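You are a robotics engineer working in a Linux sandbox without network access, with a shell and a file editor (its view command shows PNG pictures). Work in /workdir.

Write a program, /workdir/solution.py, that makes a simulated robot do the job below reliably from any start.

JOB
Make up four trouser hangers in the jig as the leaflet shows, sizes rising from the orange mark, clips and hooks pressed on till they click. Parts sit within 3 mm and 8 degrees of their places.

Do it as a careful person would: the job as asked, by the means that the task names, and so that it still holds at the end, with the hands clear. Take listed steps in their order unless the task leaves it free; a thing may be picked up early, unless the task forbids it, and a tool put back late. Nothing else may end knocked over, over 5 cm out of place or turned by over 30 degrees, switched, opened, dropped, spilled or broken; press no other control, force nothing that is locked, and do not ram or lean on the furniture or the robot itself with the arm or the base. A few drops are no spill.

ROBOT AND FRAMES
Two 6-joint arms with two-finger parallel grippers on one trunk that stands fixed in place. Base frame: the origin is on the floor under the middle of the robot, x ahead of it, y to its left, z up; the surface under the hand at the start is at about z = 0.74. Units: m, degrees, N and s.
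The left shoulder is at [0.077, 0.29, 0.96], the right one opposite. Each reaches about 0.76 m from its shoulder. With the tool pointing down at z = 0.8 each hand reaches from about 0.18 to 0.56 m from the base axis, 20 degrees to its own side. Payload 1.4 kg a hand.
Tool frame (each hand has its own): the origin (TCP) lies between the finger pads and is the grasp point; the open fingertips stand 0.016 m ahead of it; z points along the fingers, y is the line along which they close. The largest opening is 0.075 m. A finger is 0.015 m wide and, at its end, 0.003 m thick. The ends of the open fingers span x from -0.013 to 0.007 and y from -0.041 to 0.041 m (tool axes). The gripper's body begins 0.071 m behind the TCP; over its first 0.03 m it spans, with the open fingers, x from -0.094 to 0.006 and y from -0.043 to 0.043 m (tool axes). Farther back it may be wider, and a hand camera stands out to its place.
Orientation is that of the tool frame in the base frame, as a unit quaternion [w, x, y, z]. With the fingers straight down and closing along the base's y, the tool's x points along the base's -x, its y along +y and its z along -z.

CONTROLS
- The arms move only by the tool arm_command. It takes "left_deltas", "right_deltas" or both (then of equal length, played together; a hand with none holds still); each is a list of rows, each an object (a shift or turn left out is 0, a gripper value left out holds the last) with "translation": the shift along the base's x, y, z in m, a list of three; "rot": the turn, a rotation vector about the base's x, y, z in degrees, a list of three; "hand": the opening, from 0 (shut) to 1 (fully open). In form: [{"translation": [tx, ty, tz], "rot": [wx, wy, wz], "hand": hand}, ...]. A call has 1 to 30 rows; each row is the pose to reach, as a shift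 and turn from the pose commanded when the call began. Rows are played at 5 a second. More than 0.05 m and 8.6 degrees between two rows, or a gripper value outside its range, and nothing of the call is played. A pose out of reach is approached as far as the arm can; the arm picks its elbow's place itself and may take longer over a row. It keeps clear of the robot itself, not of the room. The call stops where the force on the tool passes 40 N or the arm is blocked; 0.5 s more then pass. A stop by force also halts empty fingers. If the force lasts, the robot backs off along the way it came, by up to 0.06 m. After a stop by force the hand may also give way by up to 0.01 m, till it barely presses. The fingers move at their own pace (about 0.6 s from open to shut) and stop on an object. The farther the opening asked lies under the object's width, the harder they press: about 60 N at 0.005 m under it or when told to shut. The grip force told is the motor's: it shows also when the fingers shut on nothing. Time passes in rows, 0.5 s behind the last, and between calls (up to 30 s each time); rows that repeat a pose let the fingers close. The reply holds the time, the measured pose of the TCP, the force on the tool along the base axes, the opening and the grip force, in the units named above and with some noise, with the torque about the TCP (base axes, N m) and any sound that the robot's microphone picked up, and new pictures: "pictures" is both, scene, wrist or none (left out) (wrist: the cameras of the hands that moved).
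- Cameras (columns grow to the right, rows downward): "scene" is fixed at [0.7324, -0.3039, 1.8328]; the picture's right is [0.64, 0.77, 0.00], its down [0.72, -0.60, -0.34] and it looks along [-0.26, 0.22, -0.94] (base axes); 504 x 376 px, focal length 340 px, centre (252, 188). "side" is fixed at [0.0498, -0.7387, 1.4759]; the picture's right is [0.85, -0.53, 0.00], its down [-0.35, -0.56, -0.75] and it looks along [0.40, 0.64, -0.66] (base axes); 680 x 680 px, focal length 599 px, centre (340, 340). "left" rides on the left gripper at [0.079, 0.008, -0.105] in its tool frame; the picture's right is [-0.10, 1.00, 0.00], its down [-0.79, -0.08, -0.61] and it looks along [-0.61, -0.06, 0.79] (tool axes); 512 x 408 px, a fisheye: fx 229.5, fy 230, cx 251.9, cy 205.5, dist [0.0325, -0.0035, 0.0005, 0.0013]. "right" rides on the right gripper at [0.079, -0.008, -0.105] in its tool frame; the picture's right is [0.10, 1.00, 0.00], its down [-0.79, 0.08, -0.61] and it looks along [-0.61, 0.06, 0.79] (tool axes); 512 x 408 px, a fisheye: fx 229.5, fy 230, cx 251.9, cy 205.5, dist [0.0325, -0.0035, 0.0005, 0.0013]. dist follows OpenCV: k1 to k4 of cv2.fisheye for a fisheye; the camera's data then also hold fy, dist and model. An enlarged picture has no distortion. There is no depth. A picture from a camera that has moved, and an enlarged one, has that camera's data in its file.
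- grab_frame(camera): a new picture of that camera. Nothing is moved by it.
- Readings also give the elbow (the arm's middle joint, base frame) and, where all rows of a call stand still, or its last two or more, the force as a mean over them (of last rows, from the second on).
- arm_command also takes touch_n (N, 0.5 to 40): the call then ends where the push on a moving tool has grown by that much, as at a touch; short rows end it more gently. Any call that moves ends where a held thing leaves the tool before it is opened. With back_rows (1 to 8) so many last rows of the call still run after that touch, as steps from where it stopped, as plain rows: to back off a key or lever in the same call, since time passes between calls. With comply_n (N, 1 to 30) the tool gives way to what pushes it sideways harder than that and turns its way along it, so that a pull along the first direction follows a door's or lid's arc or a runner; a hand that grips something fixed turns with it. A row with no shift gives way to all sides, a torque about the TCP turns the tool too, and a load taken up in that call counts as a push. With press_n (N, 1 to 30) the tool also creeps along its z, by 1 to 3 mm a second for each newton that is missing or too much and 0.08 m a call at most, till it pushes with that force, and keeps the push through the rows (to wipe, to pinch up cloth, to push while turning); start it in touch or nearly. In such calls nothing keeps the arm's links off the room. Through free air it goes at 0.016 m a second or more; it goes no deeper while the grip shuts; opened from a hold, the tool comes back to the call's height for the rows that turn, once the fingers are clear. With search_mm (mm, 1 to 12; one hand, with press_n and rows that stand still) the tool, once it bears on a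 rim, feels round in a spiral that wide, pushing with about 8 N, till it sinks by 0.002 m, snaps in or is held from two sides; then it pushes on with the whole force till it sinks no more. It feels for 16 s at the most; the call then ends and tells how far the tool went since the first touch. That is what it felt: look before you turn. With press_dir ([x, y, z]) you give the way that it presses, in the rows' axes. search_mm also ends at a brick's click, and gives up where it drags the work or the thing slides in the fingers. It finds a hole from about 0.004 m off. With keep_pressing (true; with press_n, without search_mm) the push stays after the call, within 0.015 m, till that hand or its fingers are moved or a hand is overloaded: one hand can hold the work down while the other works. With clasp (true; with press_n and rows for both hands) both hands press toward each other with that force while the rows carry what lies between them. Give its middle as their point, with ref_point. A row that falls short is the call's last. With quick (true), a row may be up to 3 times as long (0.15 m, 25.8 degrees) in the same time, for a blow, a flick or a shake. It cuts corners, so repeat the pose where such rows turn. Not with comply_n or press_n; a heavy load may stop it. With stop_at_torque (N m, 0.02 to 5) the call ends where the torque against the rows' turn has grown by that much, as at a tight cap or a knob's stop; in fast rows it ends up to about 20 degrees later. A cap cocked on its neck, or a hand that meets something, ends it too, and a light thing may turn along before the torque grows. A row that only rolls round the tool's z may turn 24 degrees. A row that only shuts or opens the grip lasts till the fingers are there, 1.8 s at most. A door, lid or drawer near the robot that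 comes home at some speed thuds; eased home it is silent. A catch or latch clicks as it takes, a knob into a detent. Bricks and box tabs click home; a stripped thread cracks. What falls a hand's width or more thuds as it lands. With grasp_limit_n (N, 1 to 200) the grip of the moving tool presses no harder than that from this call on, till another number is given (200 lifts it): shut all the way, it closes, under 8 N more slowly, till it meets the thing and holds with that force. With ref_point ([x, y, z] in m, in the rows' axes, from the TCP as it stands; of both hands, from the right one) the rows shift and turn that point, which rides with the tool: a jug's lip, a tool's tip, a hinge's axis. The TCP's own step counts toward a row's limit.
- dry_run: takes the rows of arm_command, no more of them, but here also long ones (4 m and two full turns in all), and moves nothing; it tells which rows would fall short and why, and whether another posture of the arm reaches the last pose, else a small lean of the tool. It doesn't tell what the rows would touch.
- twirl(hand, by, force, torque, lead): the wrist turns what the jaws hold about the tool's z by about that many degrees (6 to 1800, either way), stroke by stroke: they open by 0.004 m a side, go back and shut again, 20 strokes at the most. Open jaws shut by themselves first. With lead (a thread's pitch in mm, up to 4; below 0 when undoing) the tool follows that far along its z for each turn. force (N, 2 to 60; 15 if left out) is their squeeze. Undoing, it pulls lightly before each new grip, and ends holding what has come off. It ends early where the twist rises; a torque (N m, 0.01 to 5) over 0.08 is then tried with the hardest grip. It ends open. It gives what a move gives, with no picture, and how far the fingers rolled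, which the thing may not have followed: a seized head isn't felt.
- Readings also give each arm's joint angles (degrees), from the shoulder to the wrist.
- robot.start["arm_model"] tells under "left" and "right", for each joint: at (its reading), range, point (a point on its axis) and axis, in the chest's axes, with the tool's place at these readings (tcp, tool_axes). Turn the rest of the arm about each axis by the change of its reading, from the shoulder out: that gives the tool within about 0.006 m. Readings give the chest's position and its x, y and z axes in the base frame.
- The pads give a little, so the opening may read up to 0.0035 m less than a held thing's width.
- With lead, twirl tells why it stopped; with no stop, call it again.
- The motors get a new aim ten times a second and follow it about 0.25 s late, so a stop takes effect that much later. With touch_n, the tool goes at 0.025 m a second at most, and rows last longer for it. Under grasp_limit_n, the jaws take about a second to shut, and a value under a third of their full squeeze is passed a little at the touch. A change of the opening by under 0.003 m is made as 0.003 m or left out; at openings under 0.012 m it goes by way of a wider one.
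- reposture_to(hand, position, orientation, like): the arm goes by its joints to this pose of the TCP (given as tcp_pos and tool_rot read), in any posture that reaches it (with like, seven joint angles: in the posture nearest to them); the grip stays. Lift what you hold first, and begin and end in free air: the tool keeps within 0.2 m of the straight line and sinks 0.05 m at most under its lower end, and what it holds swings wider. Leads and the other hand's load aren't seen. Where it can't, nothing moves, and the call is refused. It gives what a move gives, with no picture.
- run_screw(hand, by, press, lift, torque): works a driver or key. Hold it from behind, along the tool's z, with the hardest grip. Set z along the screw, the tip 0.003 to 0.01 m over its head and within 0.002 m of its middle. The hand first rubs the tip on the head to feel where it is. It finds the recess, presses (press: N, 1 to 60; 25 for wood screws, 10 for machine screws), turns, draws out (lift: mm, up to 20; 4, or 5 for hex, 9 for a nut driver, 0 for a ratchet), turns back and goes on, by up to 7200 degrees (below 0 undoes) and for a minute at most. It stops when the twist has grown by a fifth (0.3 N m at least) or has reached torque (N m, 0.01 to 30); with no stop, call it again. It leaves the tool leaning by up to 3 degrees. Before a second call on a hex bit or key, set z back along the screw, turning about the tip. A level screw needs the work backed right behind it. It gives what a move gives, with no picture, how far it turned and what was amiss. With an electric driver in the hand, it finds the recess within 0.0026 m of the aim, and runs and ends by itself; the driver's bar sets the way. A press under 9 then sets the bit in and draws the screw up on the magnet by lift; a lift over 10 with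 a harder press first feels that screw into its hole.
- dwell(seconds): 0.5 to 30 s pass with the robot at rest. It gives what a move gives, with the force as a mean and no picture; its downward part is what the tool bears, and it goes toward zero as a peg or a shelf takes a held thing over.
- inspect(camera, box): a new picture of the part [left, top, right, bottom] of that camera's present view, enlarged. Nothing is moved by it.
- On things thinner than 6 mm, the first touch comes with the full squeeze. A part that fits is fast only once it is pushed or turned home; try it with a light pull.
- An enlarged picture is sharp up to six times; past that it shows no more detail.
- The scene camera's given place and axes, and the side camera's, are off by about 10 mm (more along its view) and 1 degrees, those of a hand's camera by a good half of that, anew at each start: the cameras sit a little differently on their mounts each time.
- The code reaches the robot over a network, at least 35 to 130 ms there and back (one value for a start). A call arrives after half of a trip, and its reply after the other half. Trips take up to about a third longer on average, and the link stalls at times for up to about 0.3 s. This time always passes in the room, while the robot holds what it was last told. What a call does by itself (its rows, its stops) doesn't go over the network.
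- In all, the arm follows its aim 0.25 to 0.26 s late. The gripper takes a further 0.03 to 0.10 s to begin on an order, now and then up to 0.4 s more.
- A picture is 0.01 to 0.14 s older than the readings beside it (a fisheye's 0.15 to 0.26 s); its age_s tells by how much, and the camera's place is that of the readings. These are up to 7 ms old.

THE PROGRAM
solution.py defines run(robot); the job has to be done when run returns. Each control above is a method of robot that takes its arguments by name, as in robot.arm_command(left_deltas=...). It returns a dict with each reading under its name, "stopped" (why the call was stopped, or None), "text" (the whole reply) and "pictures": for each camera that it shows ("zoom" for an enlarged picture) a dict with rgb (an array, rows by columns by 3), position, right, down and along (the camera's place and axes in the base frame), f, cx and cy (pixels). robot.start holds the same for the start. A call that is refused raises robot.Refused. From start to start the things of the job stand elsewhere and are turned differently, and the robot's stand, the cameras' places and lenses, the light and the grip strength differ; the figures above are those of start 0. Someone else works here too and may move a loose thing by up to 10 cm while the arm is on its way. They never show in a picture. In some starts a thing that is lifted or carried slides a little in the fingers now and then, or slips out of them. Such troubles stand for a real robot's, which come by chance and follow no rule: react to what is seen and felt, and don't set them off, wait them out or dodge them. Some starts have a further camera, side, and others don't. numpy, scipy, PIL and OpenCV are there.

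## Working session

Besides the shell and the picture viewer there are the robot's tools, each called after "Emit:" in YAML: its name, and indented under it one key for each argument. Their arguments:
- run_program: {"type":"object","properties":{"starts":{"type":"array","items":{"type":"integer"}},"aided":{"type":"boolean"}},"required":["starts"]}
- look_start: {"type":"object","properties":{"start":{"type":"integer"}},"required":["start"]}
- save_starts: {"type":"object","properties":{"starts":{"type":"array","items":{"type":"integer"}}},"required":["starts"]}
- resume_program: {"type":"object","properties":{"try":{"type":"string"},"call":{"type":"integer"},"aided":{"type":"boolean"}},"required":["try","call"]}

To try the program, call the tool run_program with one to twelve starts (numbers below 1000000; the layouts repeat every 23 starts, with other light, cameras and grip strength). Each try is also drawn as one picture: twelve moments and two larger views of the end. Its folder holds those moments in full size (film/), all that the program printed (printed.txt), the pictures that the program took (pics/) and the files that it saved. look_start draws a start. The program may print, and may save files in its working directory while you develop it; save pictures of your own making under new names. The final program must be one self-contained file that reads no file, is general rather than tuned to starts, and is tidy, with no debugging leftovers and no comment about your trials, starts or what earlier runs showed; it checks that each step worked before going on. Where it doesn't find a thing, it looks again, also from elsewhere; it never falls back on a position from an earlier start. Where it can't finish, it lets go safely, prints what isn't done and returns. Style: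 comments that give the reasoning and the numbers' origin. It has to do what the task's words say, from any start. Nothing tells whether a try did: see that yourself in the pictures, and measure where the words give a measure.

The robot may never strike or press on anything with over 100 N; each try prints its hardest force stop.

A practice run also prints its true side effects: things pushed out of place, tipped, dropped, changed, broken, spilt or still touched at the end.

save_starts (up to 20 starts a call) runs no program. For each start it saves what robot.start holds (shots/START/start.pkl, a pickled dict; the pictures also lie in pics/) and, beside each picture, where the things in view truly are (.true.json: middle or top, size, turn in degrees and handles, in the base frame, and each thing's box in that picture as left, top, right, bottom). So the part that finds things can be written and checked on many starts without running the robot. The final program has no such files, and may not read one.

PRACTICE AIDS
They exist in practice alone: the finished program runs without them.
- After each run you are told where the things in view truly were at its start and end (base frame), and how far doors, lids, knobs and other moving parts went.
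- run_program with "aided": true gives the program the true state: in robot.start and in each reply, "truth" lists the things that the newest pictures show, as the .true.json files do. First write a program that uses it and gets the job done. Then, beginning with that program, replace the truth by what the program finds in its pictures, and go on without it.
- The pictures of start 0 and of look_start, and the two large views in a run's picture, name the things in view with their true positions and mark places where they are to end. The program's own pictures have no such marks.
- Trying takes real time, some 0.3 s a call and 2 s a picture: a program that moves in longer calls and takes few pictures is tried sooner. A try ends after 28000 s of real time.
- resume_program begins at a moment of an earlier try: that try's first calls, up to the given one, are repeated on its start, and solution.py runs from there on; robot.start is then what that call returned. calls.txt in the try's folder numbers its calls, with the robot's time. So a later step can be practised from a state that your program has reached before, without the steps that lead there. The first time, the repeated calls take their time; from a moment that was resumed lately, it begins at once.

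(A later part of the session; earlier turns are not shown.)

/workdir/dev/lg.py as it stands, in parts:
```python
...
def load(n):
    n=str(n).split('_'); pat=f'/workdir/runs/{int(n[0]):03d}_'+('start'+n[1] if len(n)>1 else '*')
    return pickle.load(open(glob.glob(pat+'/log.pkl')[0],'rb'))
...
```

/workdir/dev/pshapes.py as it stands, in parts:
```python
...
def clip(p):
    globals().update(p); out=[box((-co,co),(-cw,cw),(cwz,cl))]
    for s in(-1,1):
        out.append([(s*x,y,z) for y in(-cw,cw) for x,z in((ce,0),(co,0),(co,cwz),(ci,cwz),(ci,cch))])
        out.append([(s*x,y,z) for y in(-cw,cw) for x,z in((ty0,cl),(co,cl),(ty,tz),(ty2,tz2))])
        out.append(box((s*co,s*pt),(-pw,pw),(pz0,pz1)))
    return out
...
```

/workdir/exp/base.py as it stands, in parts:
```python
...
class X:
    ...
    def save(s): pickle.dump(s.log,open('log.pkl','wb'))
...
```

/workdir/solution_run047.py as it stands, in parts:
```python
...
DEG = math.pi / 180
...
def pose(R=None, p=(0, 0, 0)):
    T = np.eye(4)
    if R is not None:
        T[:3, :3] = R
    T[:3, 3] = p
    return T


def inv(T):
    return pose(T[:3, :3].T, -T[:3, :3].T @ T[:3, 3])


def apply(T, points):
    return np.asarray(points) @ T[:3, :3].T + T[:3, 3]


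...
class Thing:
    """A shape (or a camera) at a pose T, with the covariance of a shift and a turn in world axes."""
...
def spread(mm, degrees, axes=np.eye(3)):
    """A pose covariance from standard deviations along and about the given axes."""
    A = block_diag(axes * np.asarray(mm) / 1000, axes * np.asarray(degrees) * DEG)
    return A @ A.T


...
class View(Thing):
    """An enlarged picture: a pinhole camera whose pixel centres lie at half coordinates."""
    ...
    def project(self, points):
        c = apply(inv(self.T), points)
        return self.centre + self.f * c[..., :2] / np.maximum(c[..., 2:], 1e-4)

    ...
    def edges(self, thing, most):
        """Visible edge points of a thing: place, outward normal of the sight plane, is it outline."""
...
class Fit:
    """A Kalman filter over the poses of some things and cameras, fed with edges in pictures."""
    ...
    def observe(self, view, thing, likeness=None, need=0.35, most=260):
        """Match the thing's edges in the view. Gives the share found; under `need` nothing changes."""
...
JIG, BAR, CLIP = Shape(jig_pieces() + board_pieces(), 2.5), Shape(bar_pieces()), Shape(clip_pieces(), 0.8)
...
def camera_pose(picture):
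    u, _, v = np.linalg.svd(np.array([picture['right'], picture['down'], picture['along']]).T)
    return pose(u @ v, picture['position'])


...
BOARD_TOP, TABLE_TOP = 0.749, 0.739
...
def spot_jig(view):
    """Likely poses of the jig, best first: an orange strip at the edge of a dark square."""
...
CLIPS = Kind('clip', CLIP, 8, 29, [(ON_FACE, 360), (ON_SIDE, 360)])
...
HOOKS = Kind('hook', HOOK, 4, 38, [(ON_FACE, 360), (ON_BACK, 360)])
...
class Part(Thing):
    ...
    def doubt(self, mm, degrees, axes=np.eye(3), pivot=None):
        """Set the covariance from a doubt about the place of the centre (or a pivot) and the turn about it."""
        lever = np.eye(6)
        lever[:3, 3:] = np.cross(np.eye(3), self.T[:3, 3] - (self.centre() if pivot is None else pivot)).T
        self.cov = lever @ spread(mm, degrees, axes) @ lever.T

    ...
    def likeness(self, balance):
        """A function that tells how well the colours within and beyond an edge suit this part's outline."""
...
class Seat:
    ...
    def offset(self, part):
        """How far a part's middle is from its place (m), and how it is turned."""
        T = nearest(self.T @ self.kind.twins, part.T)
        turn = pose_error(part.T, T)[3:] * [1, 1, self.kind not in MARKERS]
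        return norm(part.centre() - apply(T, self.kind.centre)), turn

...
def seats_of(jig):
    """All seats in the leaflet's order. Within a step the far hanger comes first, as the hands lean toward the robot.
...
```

View /workdir/view/end0.png

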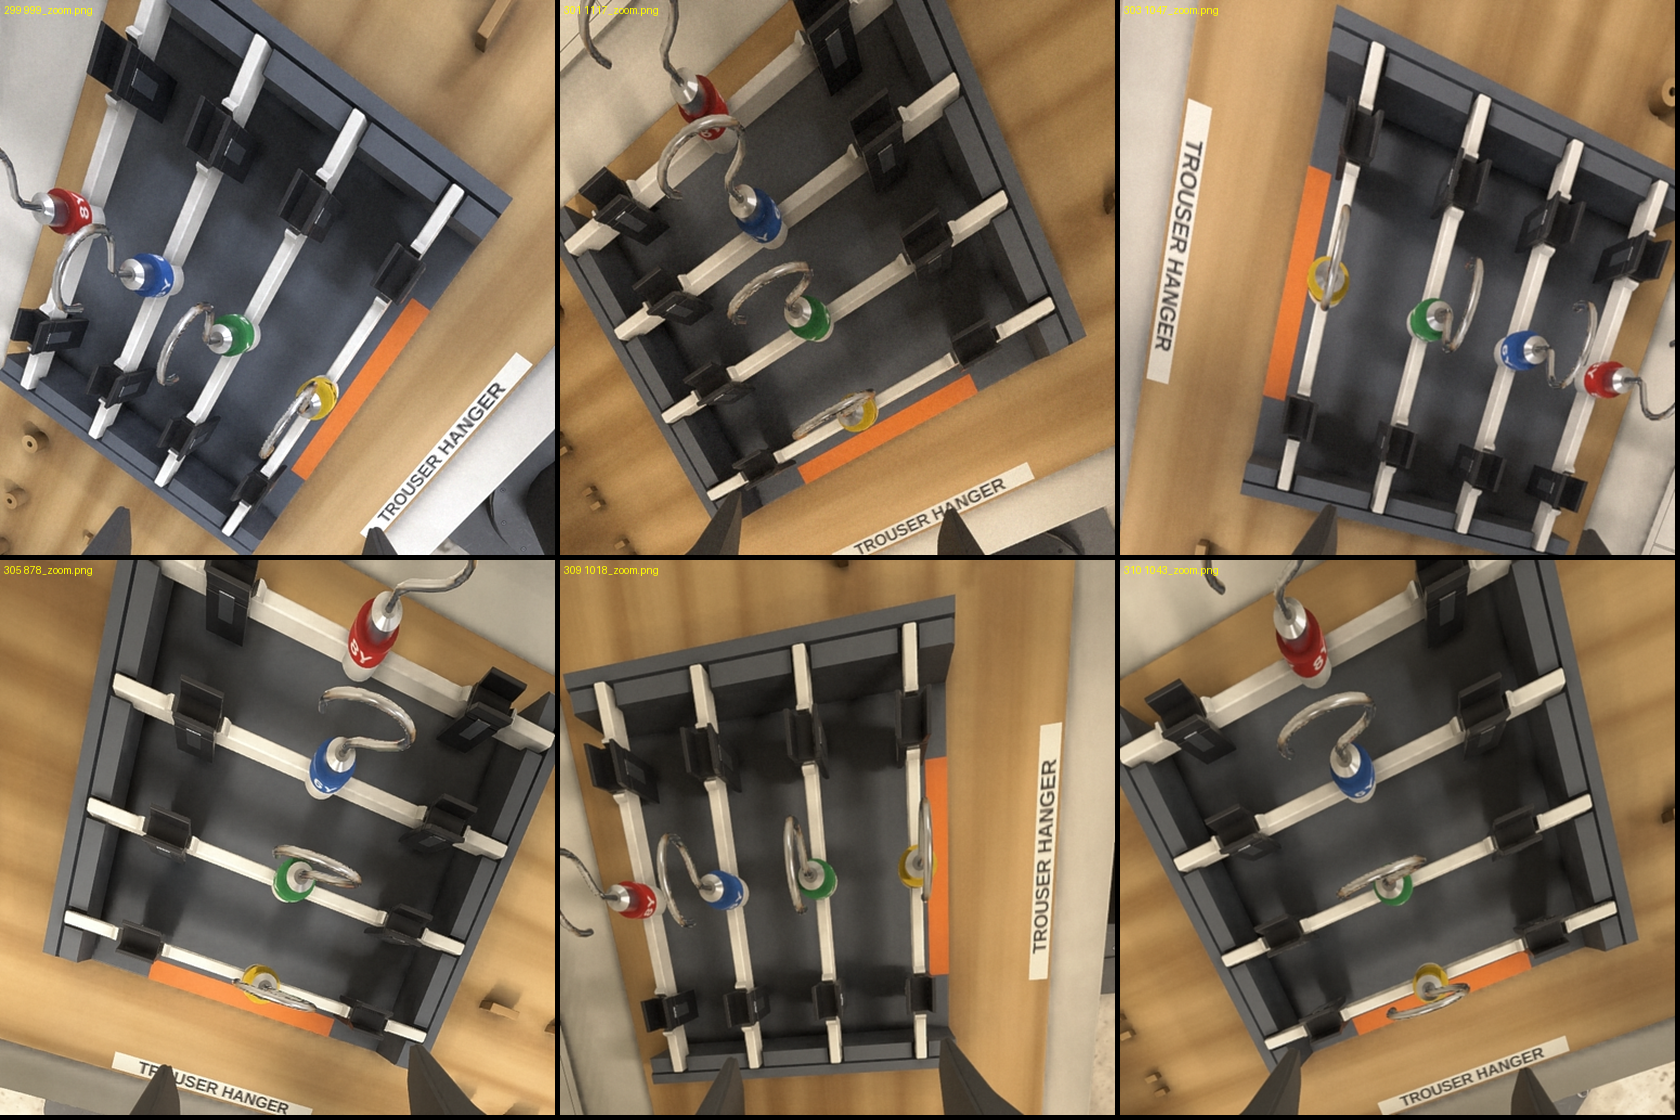

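View /workdir/view/end1.png

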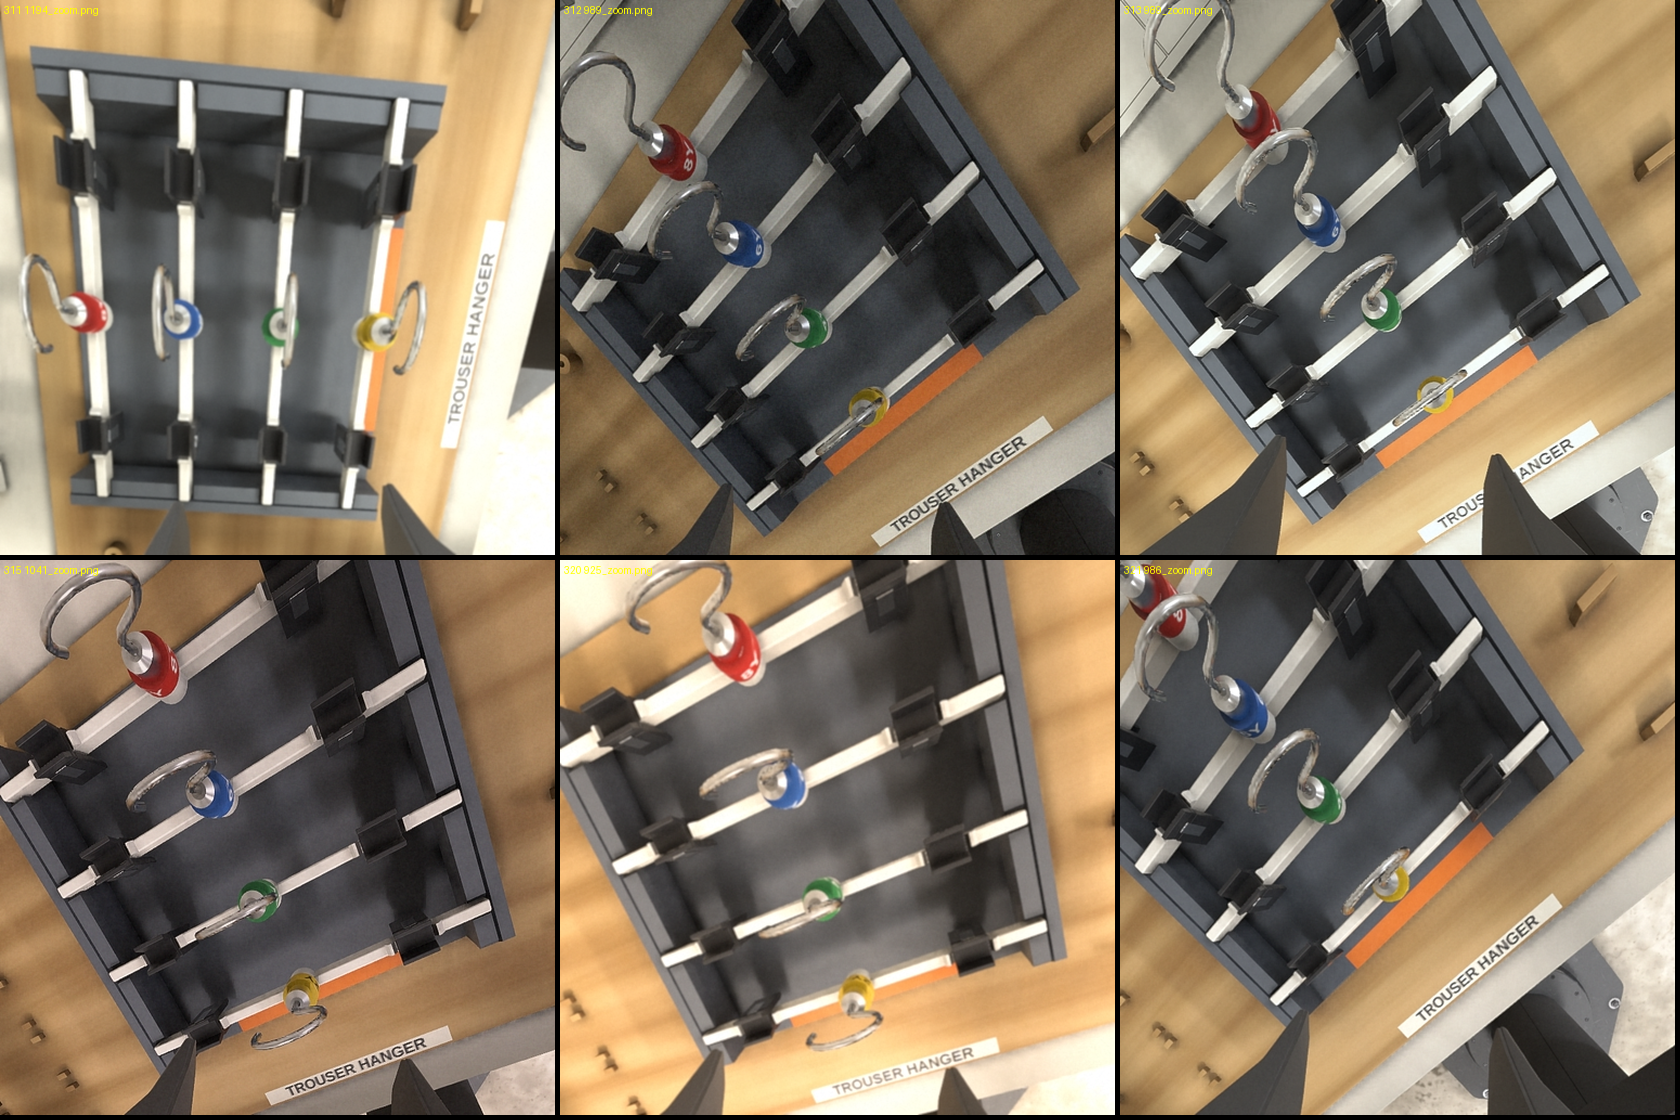

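```bash
cd /workdir && cat > dev/measure_end.py <<'EOF'
import sys, glob, json, importlib.util, numpy as np
from PIL import Image
sys.dont_write_bytecode = True
spec = importlib.util.spec_from_file_location('sol', '/workdir/solution_run047.py'); S = importlib.util.module_from_spec(spec); spec.loader.exec_module(S)
globals().update({k: v for k, v in vars(S).items() if not k.startswith('__')})
for r in sorted(glob.glob('/workdir/runs/047_start*')):
    fs = sorted(glob.glob(r + '/pics/*_zoom.png'), key=lambda f: int(f.split('/')[-1].split('_')[0]))[-4:]
    jig, views = pose(None, (0.48, 0, BOARD_TOP)), []
    seats = seats_of(jig)
    for f in fs:
        d = json.load(open(f[:-4] + '.json')); d['rgb'] = np.array(Image.open(f).convert('RGB'))
        v = View(d, camera_pose(d)); T0 = v.T; bestq = (0, None)
        for start in spot_jig(v)[:3]:
            v.T, v.cov = jig @ inv(start) @ T0, np.zeros((6, 6))
            fx = Thing(JIG, jig, spread((8, 8, 12), (3, 3, 2))); Fit(fx).observe(v, fx, need=0.1, most=600)
            v.T = jig @ inv(fx.T) @ v.T
            v.screens = [Part(s.kind, s.T) for s in seats]
            for c in (spread(5, 1.2), spread(1.5, .4)):
                v.cov = c; q = Fit(v).observe(v, Thing(JIG, jig), need=0.1, most=700)
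            v.screens = []
            if q > bestq[0]: bestq = (q, v.T)
        if bestq[0] > 0.38:
            v.T, v.cov, v.balance = bestq[1], np.zeros((6, 6)), np.ones(3); views.append(v)
    out = {}
    for s in seats:
        if s.kind not in (CLIPS, HOOKS): continue
        p = Part(s.kind, s.T); p.doubt(2, (3, 3, 7)); n = 0
        for v in views:
            v.screens = [Thing(JIG, jig)] + [Part(o.kind, o.T) for o in seats if o is not s]
            n += Fit(p).observe(v, p, None, need=0.25) >= 0.25
        dist, turn = s.offset(p); out.setdefault(s.kind.name, []).append((dist * 1000, norm(turn) / DEG, n))
    print(r[-3:], 'views', len(views), ' | '.join(f"{k}: max {max(a for a,_,_ in v):.1f} mm {max(b for _,b,_ in v):.1f} deg, unseen {sum(n==0 for *_,n in v)}" for k, v in out.items()), flush=True)
EOF
timeout 560 python3 dev/measure_end.py; for r in runs/047_start*; do echo "${r: -3} setbacks $(grep -c Setback $r/printed.txt) drops $(grep -c 'left the' $r/printed.txt) turned $(grep -c 'turned in' $r/printed.txt)"; done
```

```text
299 views 3 clip: max 2.0 mm 3.5 deg, unseen 0 | hook: max 1.1 mm 1.5 deg, unseen 0
301 views 3 clip: max 3.6 mm 7.2 deg, unseen 0 | hook: max 2.3 mm 10.1 deg, unseen 0
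303 views 3 clip: max 1.5 mm 1.6 deg, unseen 0 | hook: max 1.6 mm 2.0 deg, unseen 0
305 views 2 clip: max 2.3 mm 3.7 deg, unseen 0 | hook: max 4.8 mm 3.1 deg, unseen 0
309 views 3 clip: max 1.6 mm 2.3 deg, unseen 0 | hook: max 1.4 mm 1.5 deg, unseen 0
310 views 2 clip: max 1.9 mm 1.4 deg, unseen 0 | hook: max 1.9 mm 3.3 deg, unseen 0
311 views 3 clip: max 3.2 mm 5.6 deg, unseen 0 | hook: max 2.2 mm 1.7 deg, unseen 0
312 views 3 clip: max 2.7 mm 2.7 deg, unseen 0 | hook: max 0.8 mm 1.5 deg, unseen 0
313 views 3 clip: max 4.4 mm 8.8 deg, unseen 0 | hook: max 1.7 mm 1.5 deg, unseen 0
315 views 4 clip: max 5.8 mm 15.1 deg, unseen 0 | hook: max 1.4 mm 1.5 deg, unseen 0
320 views 3 clip: max 2.5 mm 1.2 deg, unseen 0 | hook: max 1.8 mm 1.1 deg, unseen 0
321 views 4 clip: max 2.7 mm 1.4 deg, unseen 0 | hook: max 2.3 mm 1.1 deg, unseen 0
299 setbacks 0 drops 0 turned 0
301 setbacks 11 drops 0 turned 2
303 setbacks 5 drops 0 turned 0
305 setbacks 1 drops 0 turned 0
309 setbacks 3 drops 0 turned 1
310 setbacks 3 drops 2 turned 0
311 setbacks 7 drops 1 turned 1
312 setbacks 1 drops 0 turned 0
313 setbacks 0 drops 0 turned 0
315 setbacks 3 drops 1 turned 0
320 setbacks 3 drops 1 turned 0
321 setbacks 2 drops 0 turned 0
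```

```bash
cd /workdir && python3 - <<'EOF'
s=open('dev/measure_end.py').read()
head=s[:s.index("    out = {}")].replace("sorted(glob.glob('/workdir/runs/047_start*'))","['/workdir/runs/047_start%d' % n for n in (301,305,311,313,315)]")
head=head.replace("for r in [","tiles=[]\nfor r in [")
tail='''
    for s in seats:
        if s.kind not in (CLIPS, HOOKS): continue
        def scr(v): v.screens = [Thing(JIG, jig)] + [Part(o.kind, o.T) for o in seats if o is not s]
        p = Part(s.kind, s.T); p.doubt(2, (3, 3, 7))
        for v in views:
            scr(v); Fit(p).observe(v, p, None, need=0.25)
        dist, turn = s.offset(p)
        if dist > 0.003 or norm(turn) > 8 * DEG:
            each = []
            for v in views:
                scr(v); p1 = Part(s.kind, s.T); p1.doubt(2, (3, 3, 7)); q = Fit(p1).observe(v, p1, p1.likeness(v.balance) if s.kind is CLIPS else None, need=0.1)
                d1, t1 = s.offset(p1); each.append(f'q{q:.2f} {d1*1000:.1f}mm {norm(t1)/DEG:.1f}d')
            print(r[-3:], s.name, f'{dist*1000:.1f} mm', (turn / DEG).round(1), '| single views:', '; '.join(each), flush=True)
            row = []
            for v in views:
                scr(v); px = v.project(apply(s.T, s.kind.shape.corners)); c = (px.min(0) + px.max(0)) / 2; h = max(np.ptp(px, axis=0).max() / 2 + 10, 30)
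                k = 140 / h; M = np.array([[k, 0, 140 - k * c[0]], [0, k, 140 - k * c[1]]])
                im = cv2.warpAffine(v.raw, M, (280, 280), flags=cv2.INTER_CUBIC).clip(0, 255)
                im = (255 * (im / 255) ** 0.55).astype(np.uint8).copy()
                pts = v.edges(Part(s.kind, s.T), 110)[0]
                for u in v.project(pts) @ M[:, :2].T + M[:, 2]: cv2.circle(im, tuple(int(round(a)) for a in u), 1, (255, 0, 0), -1)
                cv2.putText(im, r[-3:] + ' ' + s.name, (3, 14), 0, 0.5, (0, 255, 0), 1); row.append(im)
            tiles.append(np.hstack((row + [np.zeros((280, 280, 3), np.uint8)] * 3)[:3]))
tiles += [np.zeros_like(tiles[0])] * (len(tiles) % 2)
Image.fromarray(np.vstack([np.hstack(tiles[i:i + 2]) for i in range(0, len(tiles), 2)])).save('/workdir/view/outliers.png')
'''
open('dev/measure_out.py','w').write(head+tail)
EOF
timeout 560 python3 dev/measure_out.py
```

```text
301 right clip 1 3.6 mm [-0.6  7.2  0.1] | single views: q0.52 1.3mm 0.4d; q0.37 2.3mm 3.3d; q0.36 1.7mm 0.6d
301 hook 1 2.3 mm [-1.  -3.7  9.4] | single views: q0.30 0.5mm 9.4d; q0.52 0.5mm 1.6d; q0.42 3.1mm 7.4d
305 hook 2 4.8 mm [-1.2 -0.2 -0.3] | single views: q0.66 0.9mm 0.8d; q0.70 1.0mm 0.6d
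305 hook 1 3.3 mm [-2.9  0.3  1.1] | single views: q0.63 0.5mm 2.6d; q0.71 0.5mm 2.5d
311 right clip 3 3.2 mm [-0.8 -5.5 -0.6] | single views: q0.28 1.3mm 0.4d; q0.12 0.4mm 0.5d; q0.18 0.7mm 1.0d
313 right clip 1 4.4 mm [-1.8  8.6  0.4] | single views: q0.55 1.7mm 0.7d; q0.25 2.0mm 0.4d; q0.40 1.9mm 0.3d
315 right clip 1 5.8 mm [ -0.6  -3.2 -14.8] | single views: q0.22 4.6mm 14.1d; q0.59 1.3mm 0.4d; q0.57 1.1mm 0.7d; q0.16 1.7mm 0.7d
```

View /workdir/view/outliers.png

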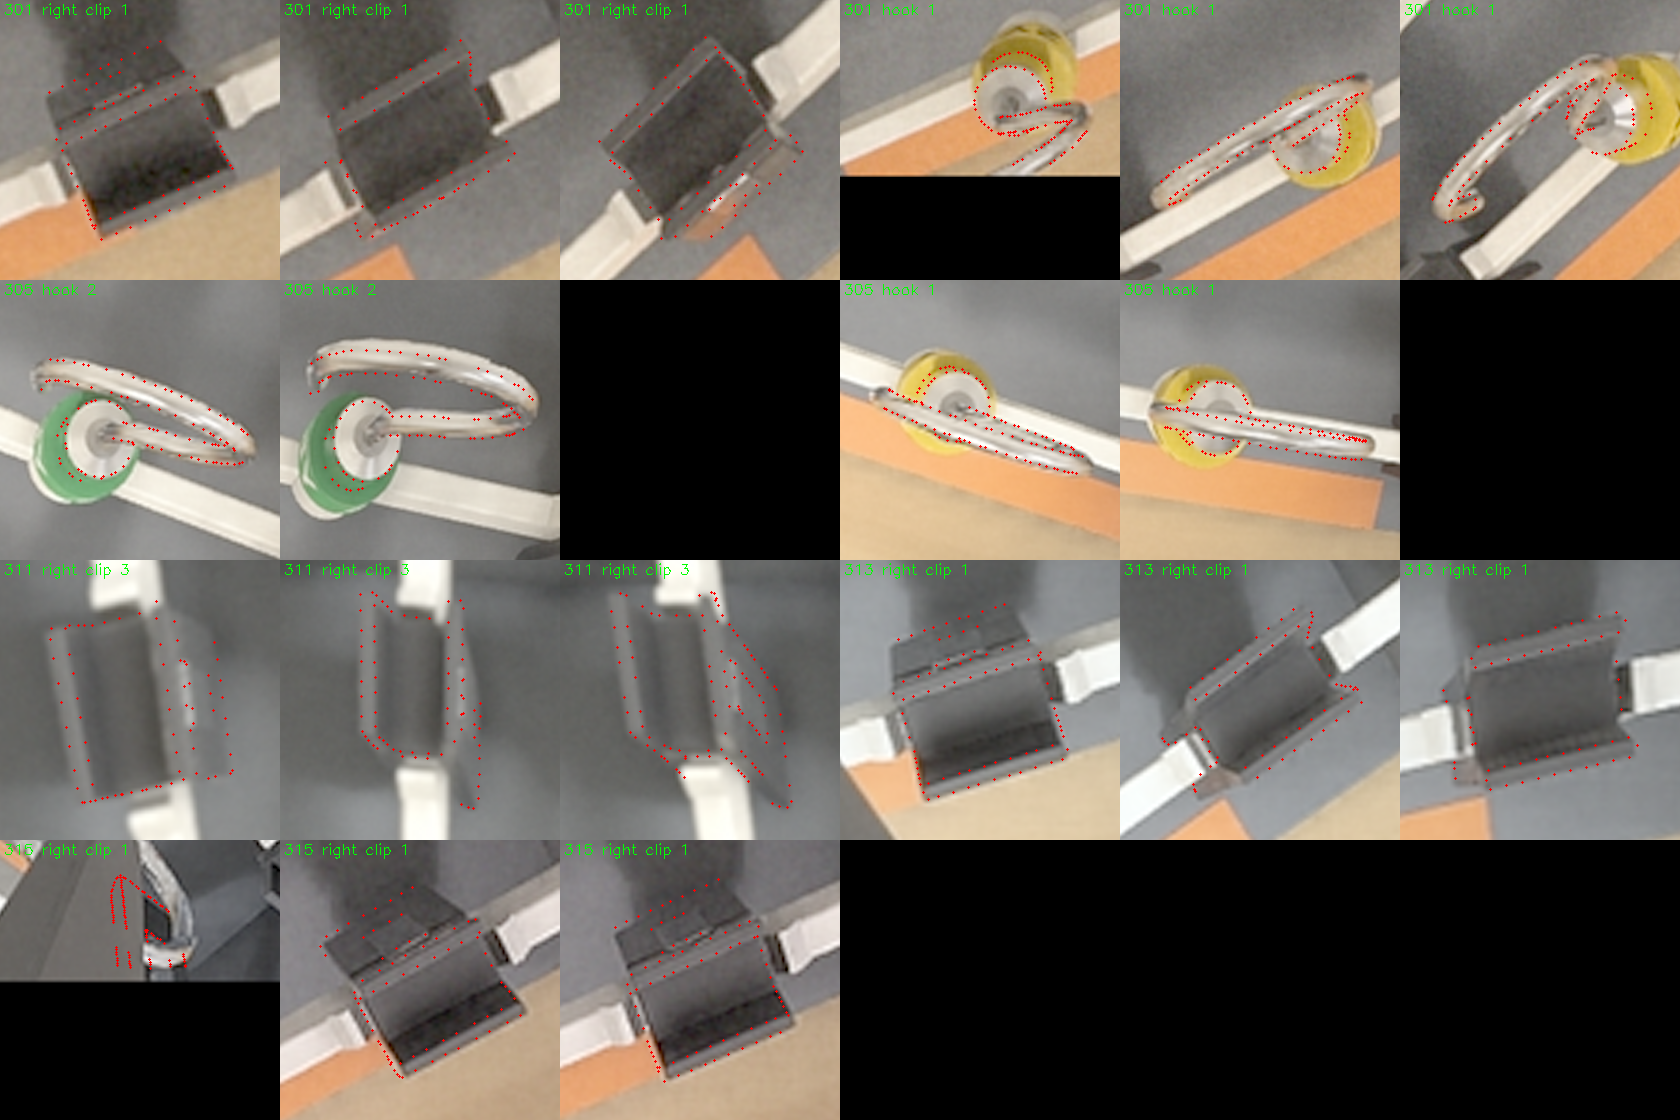

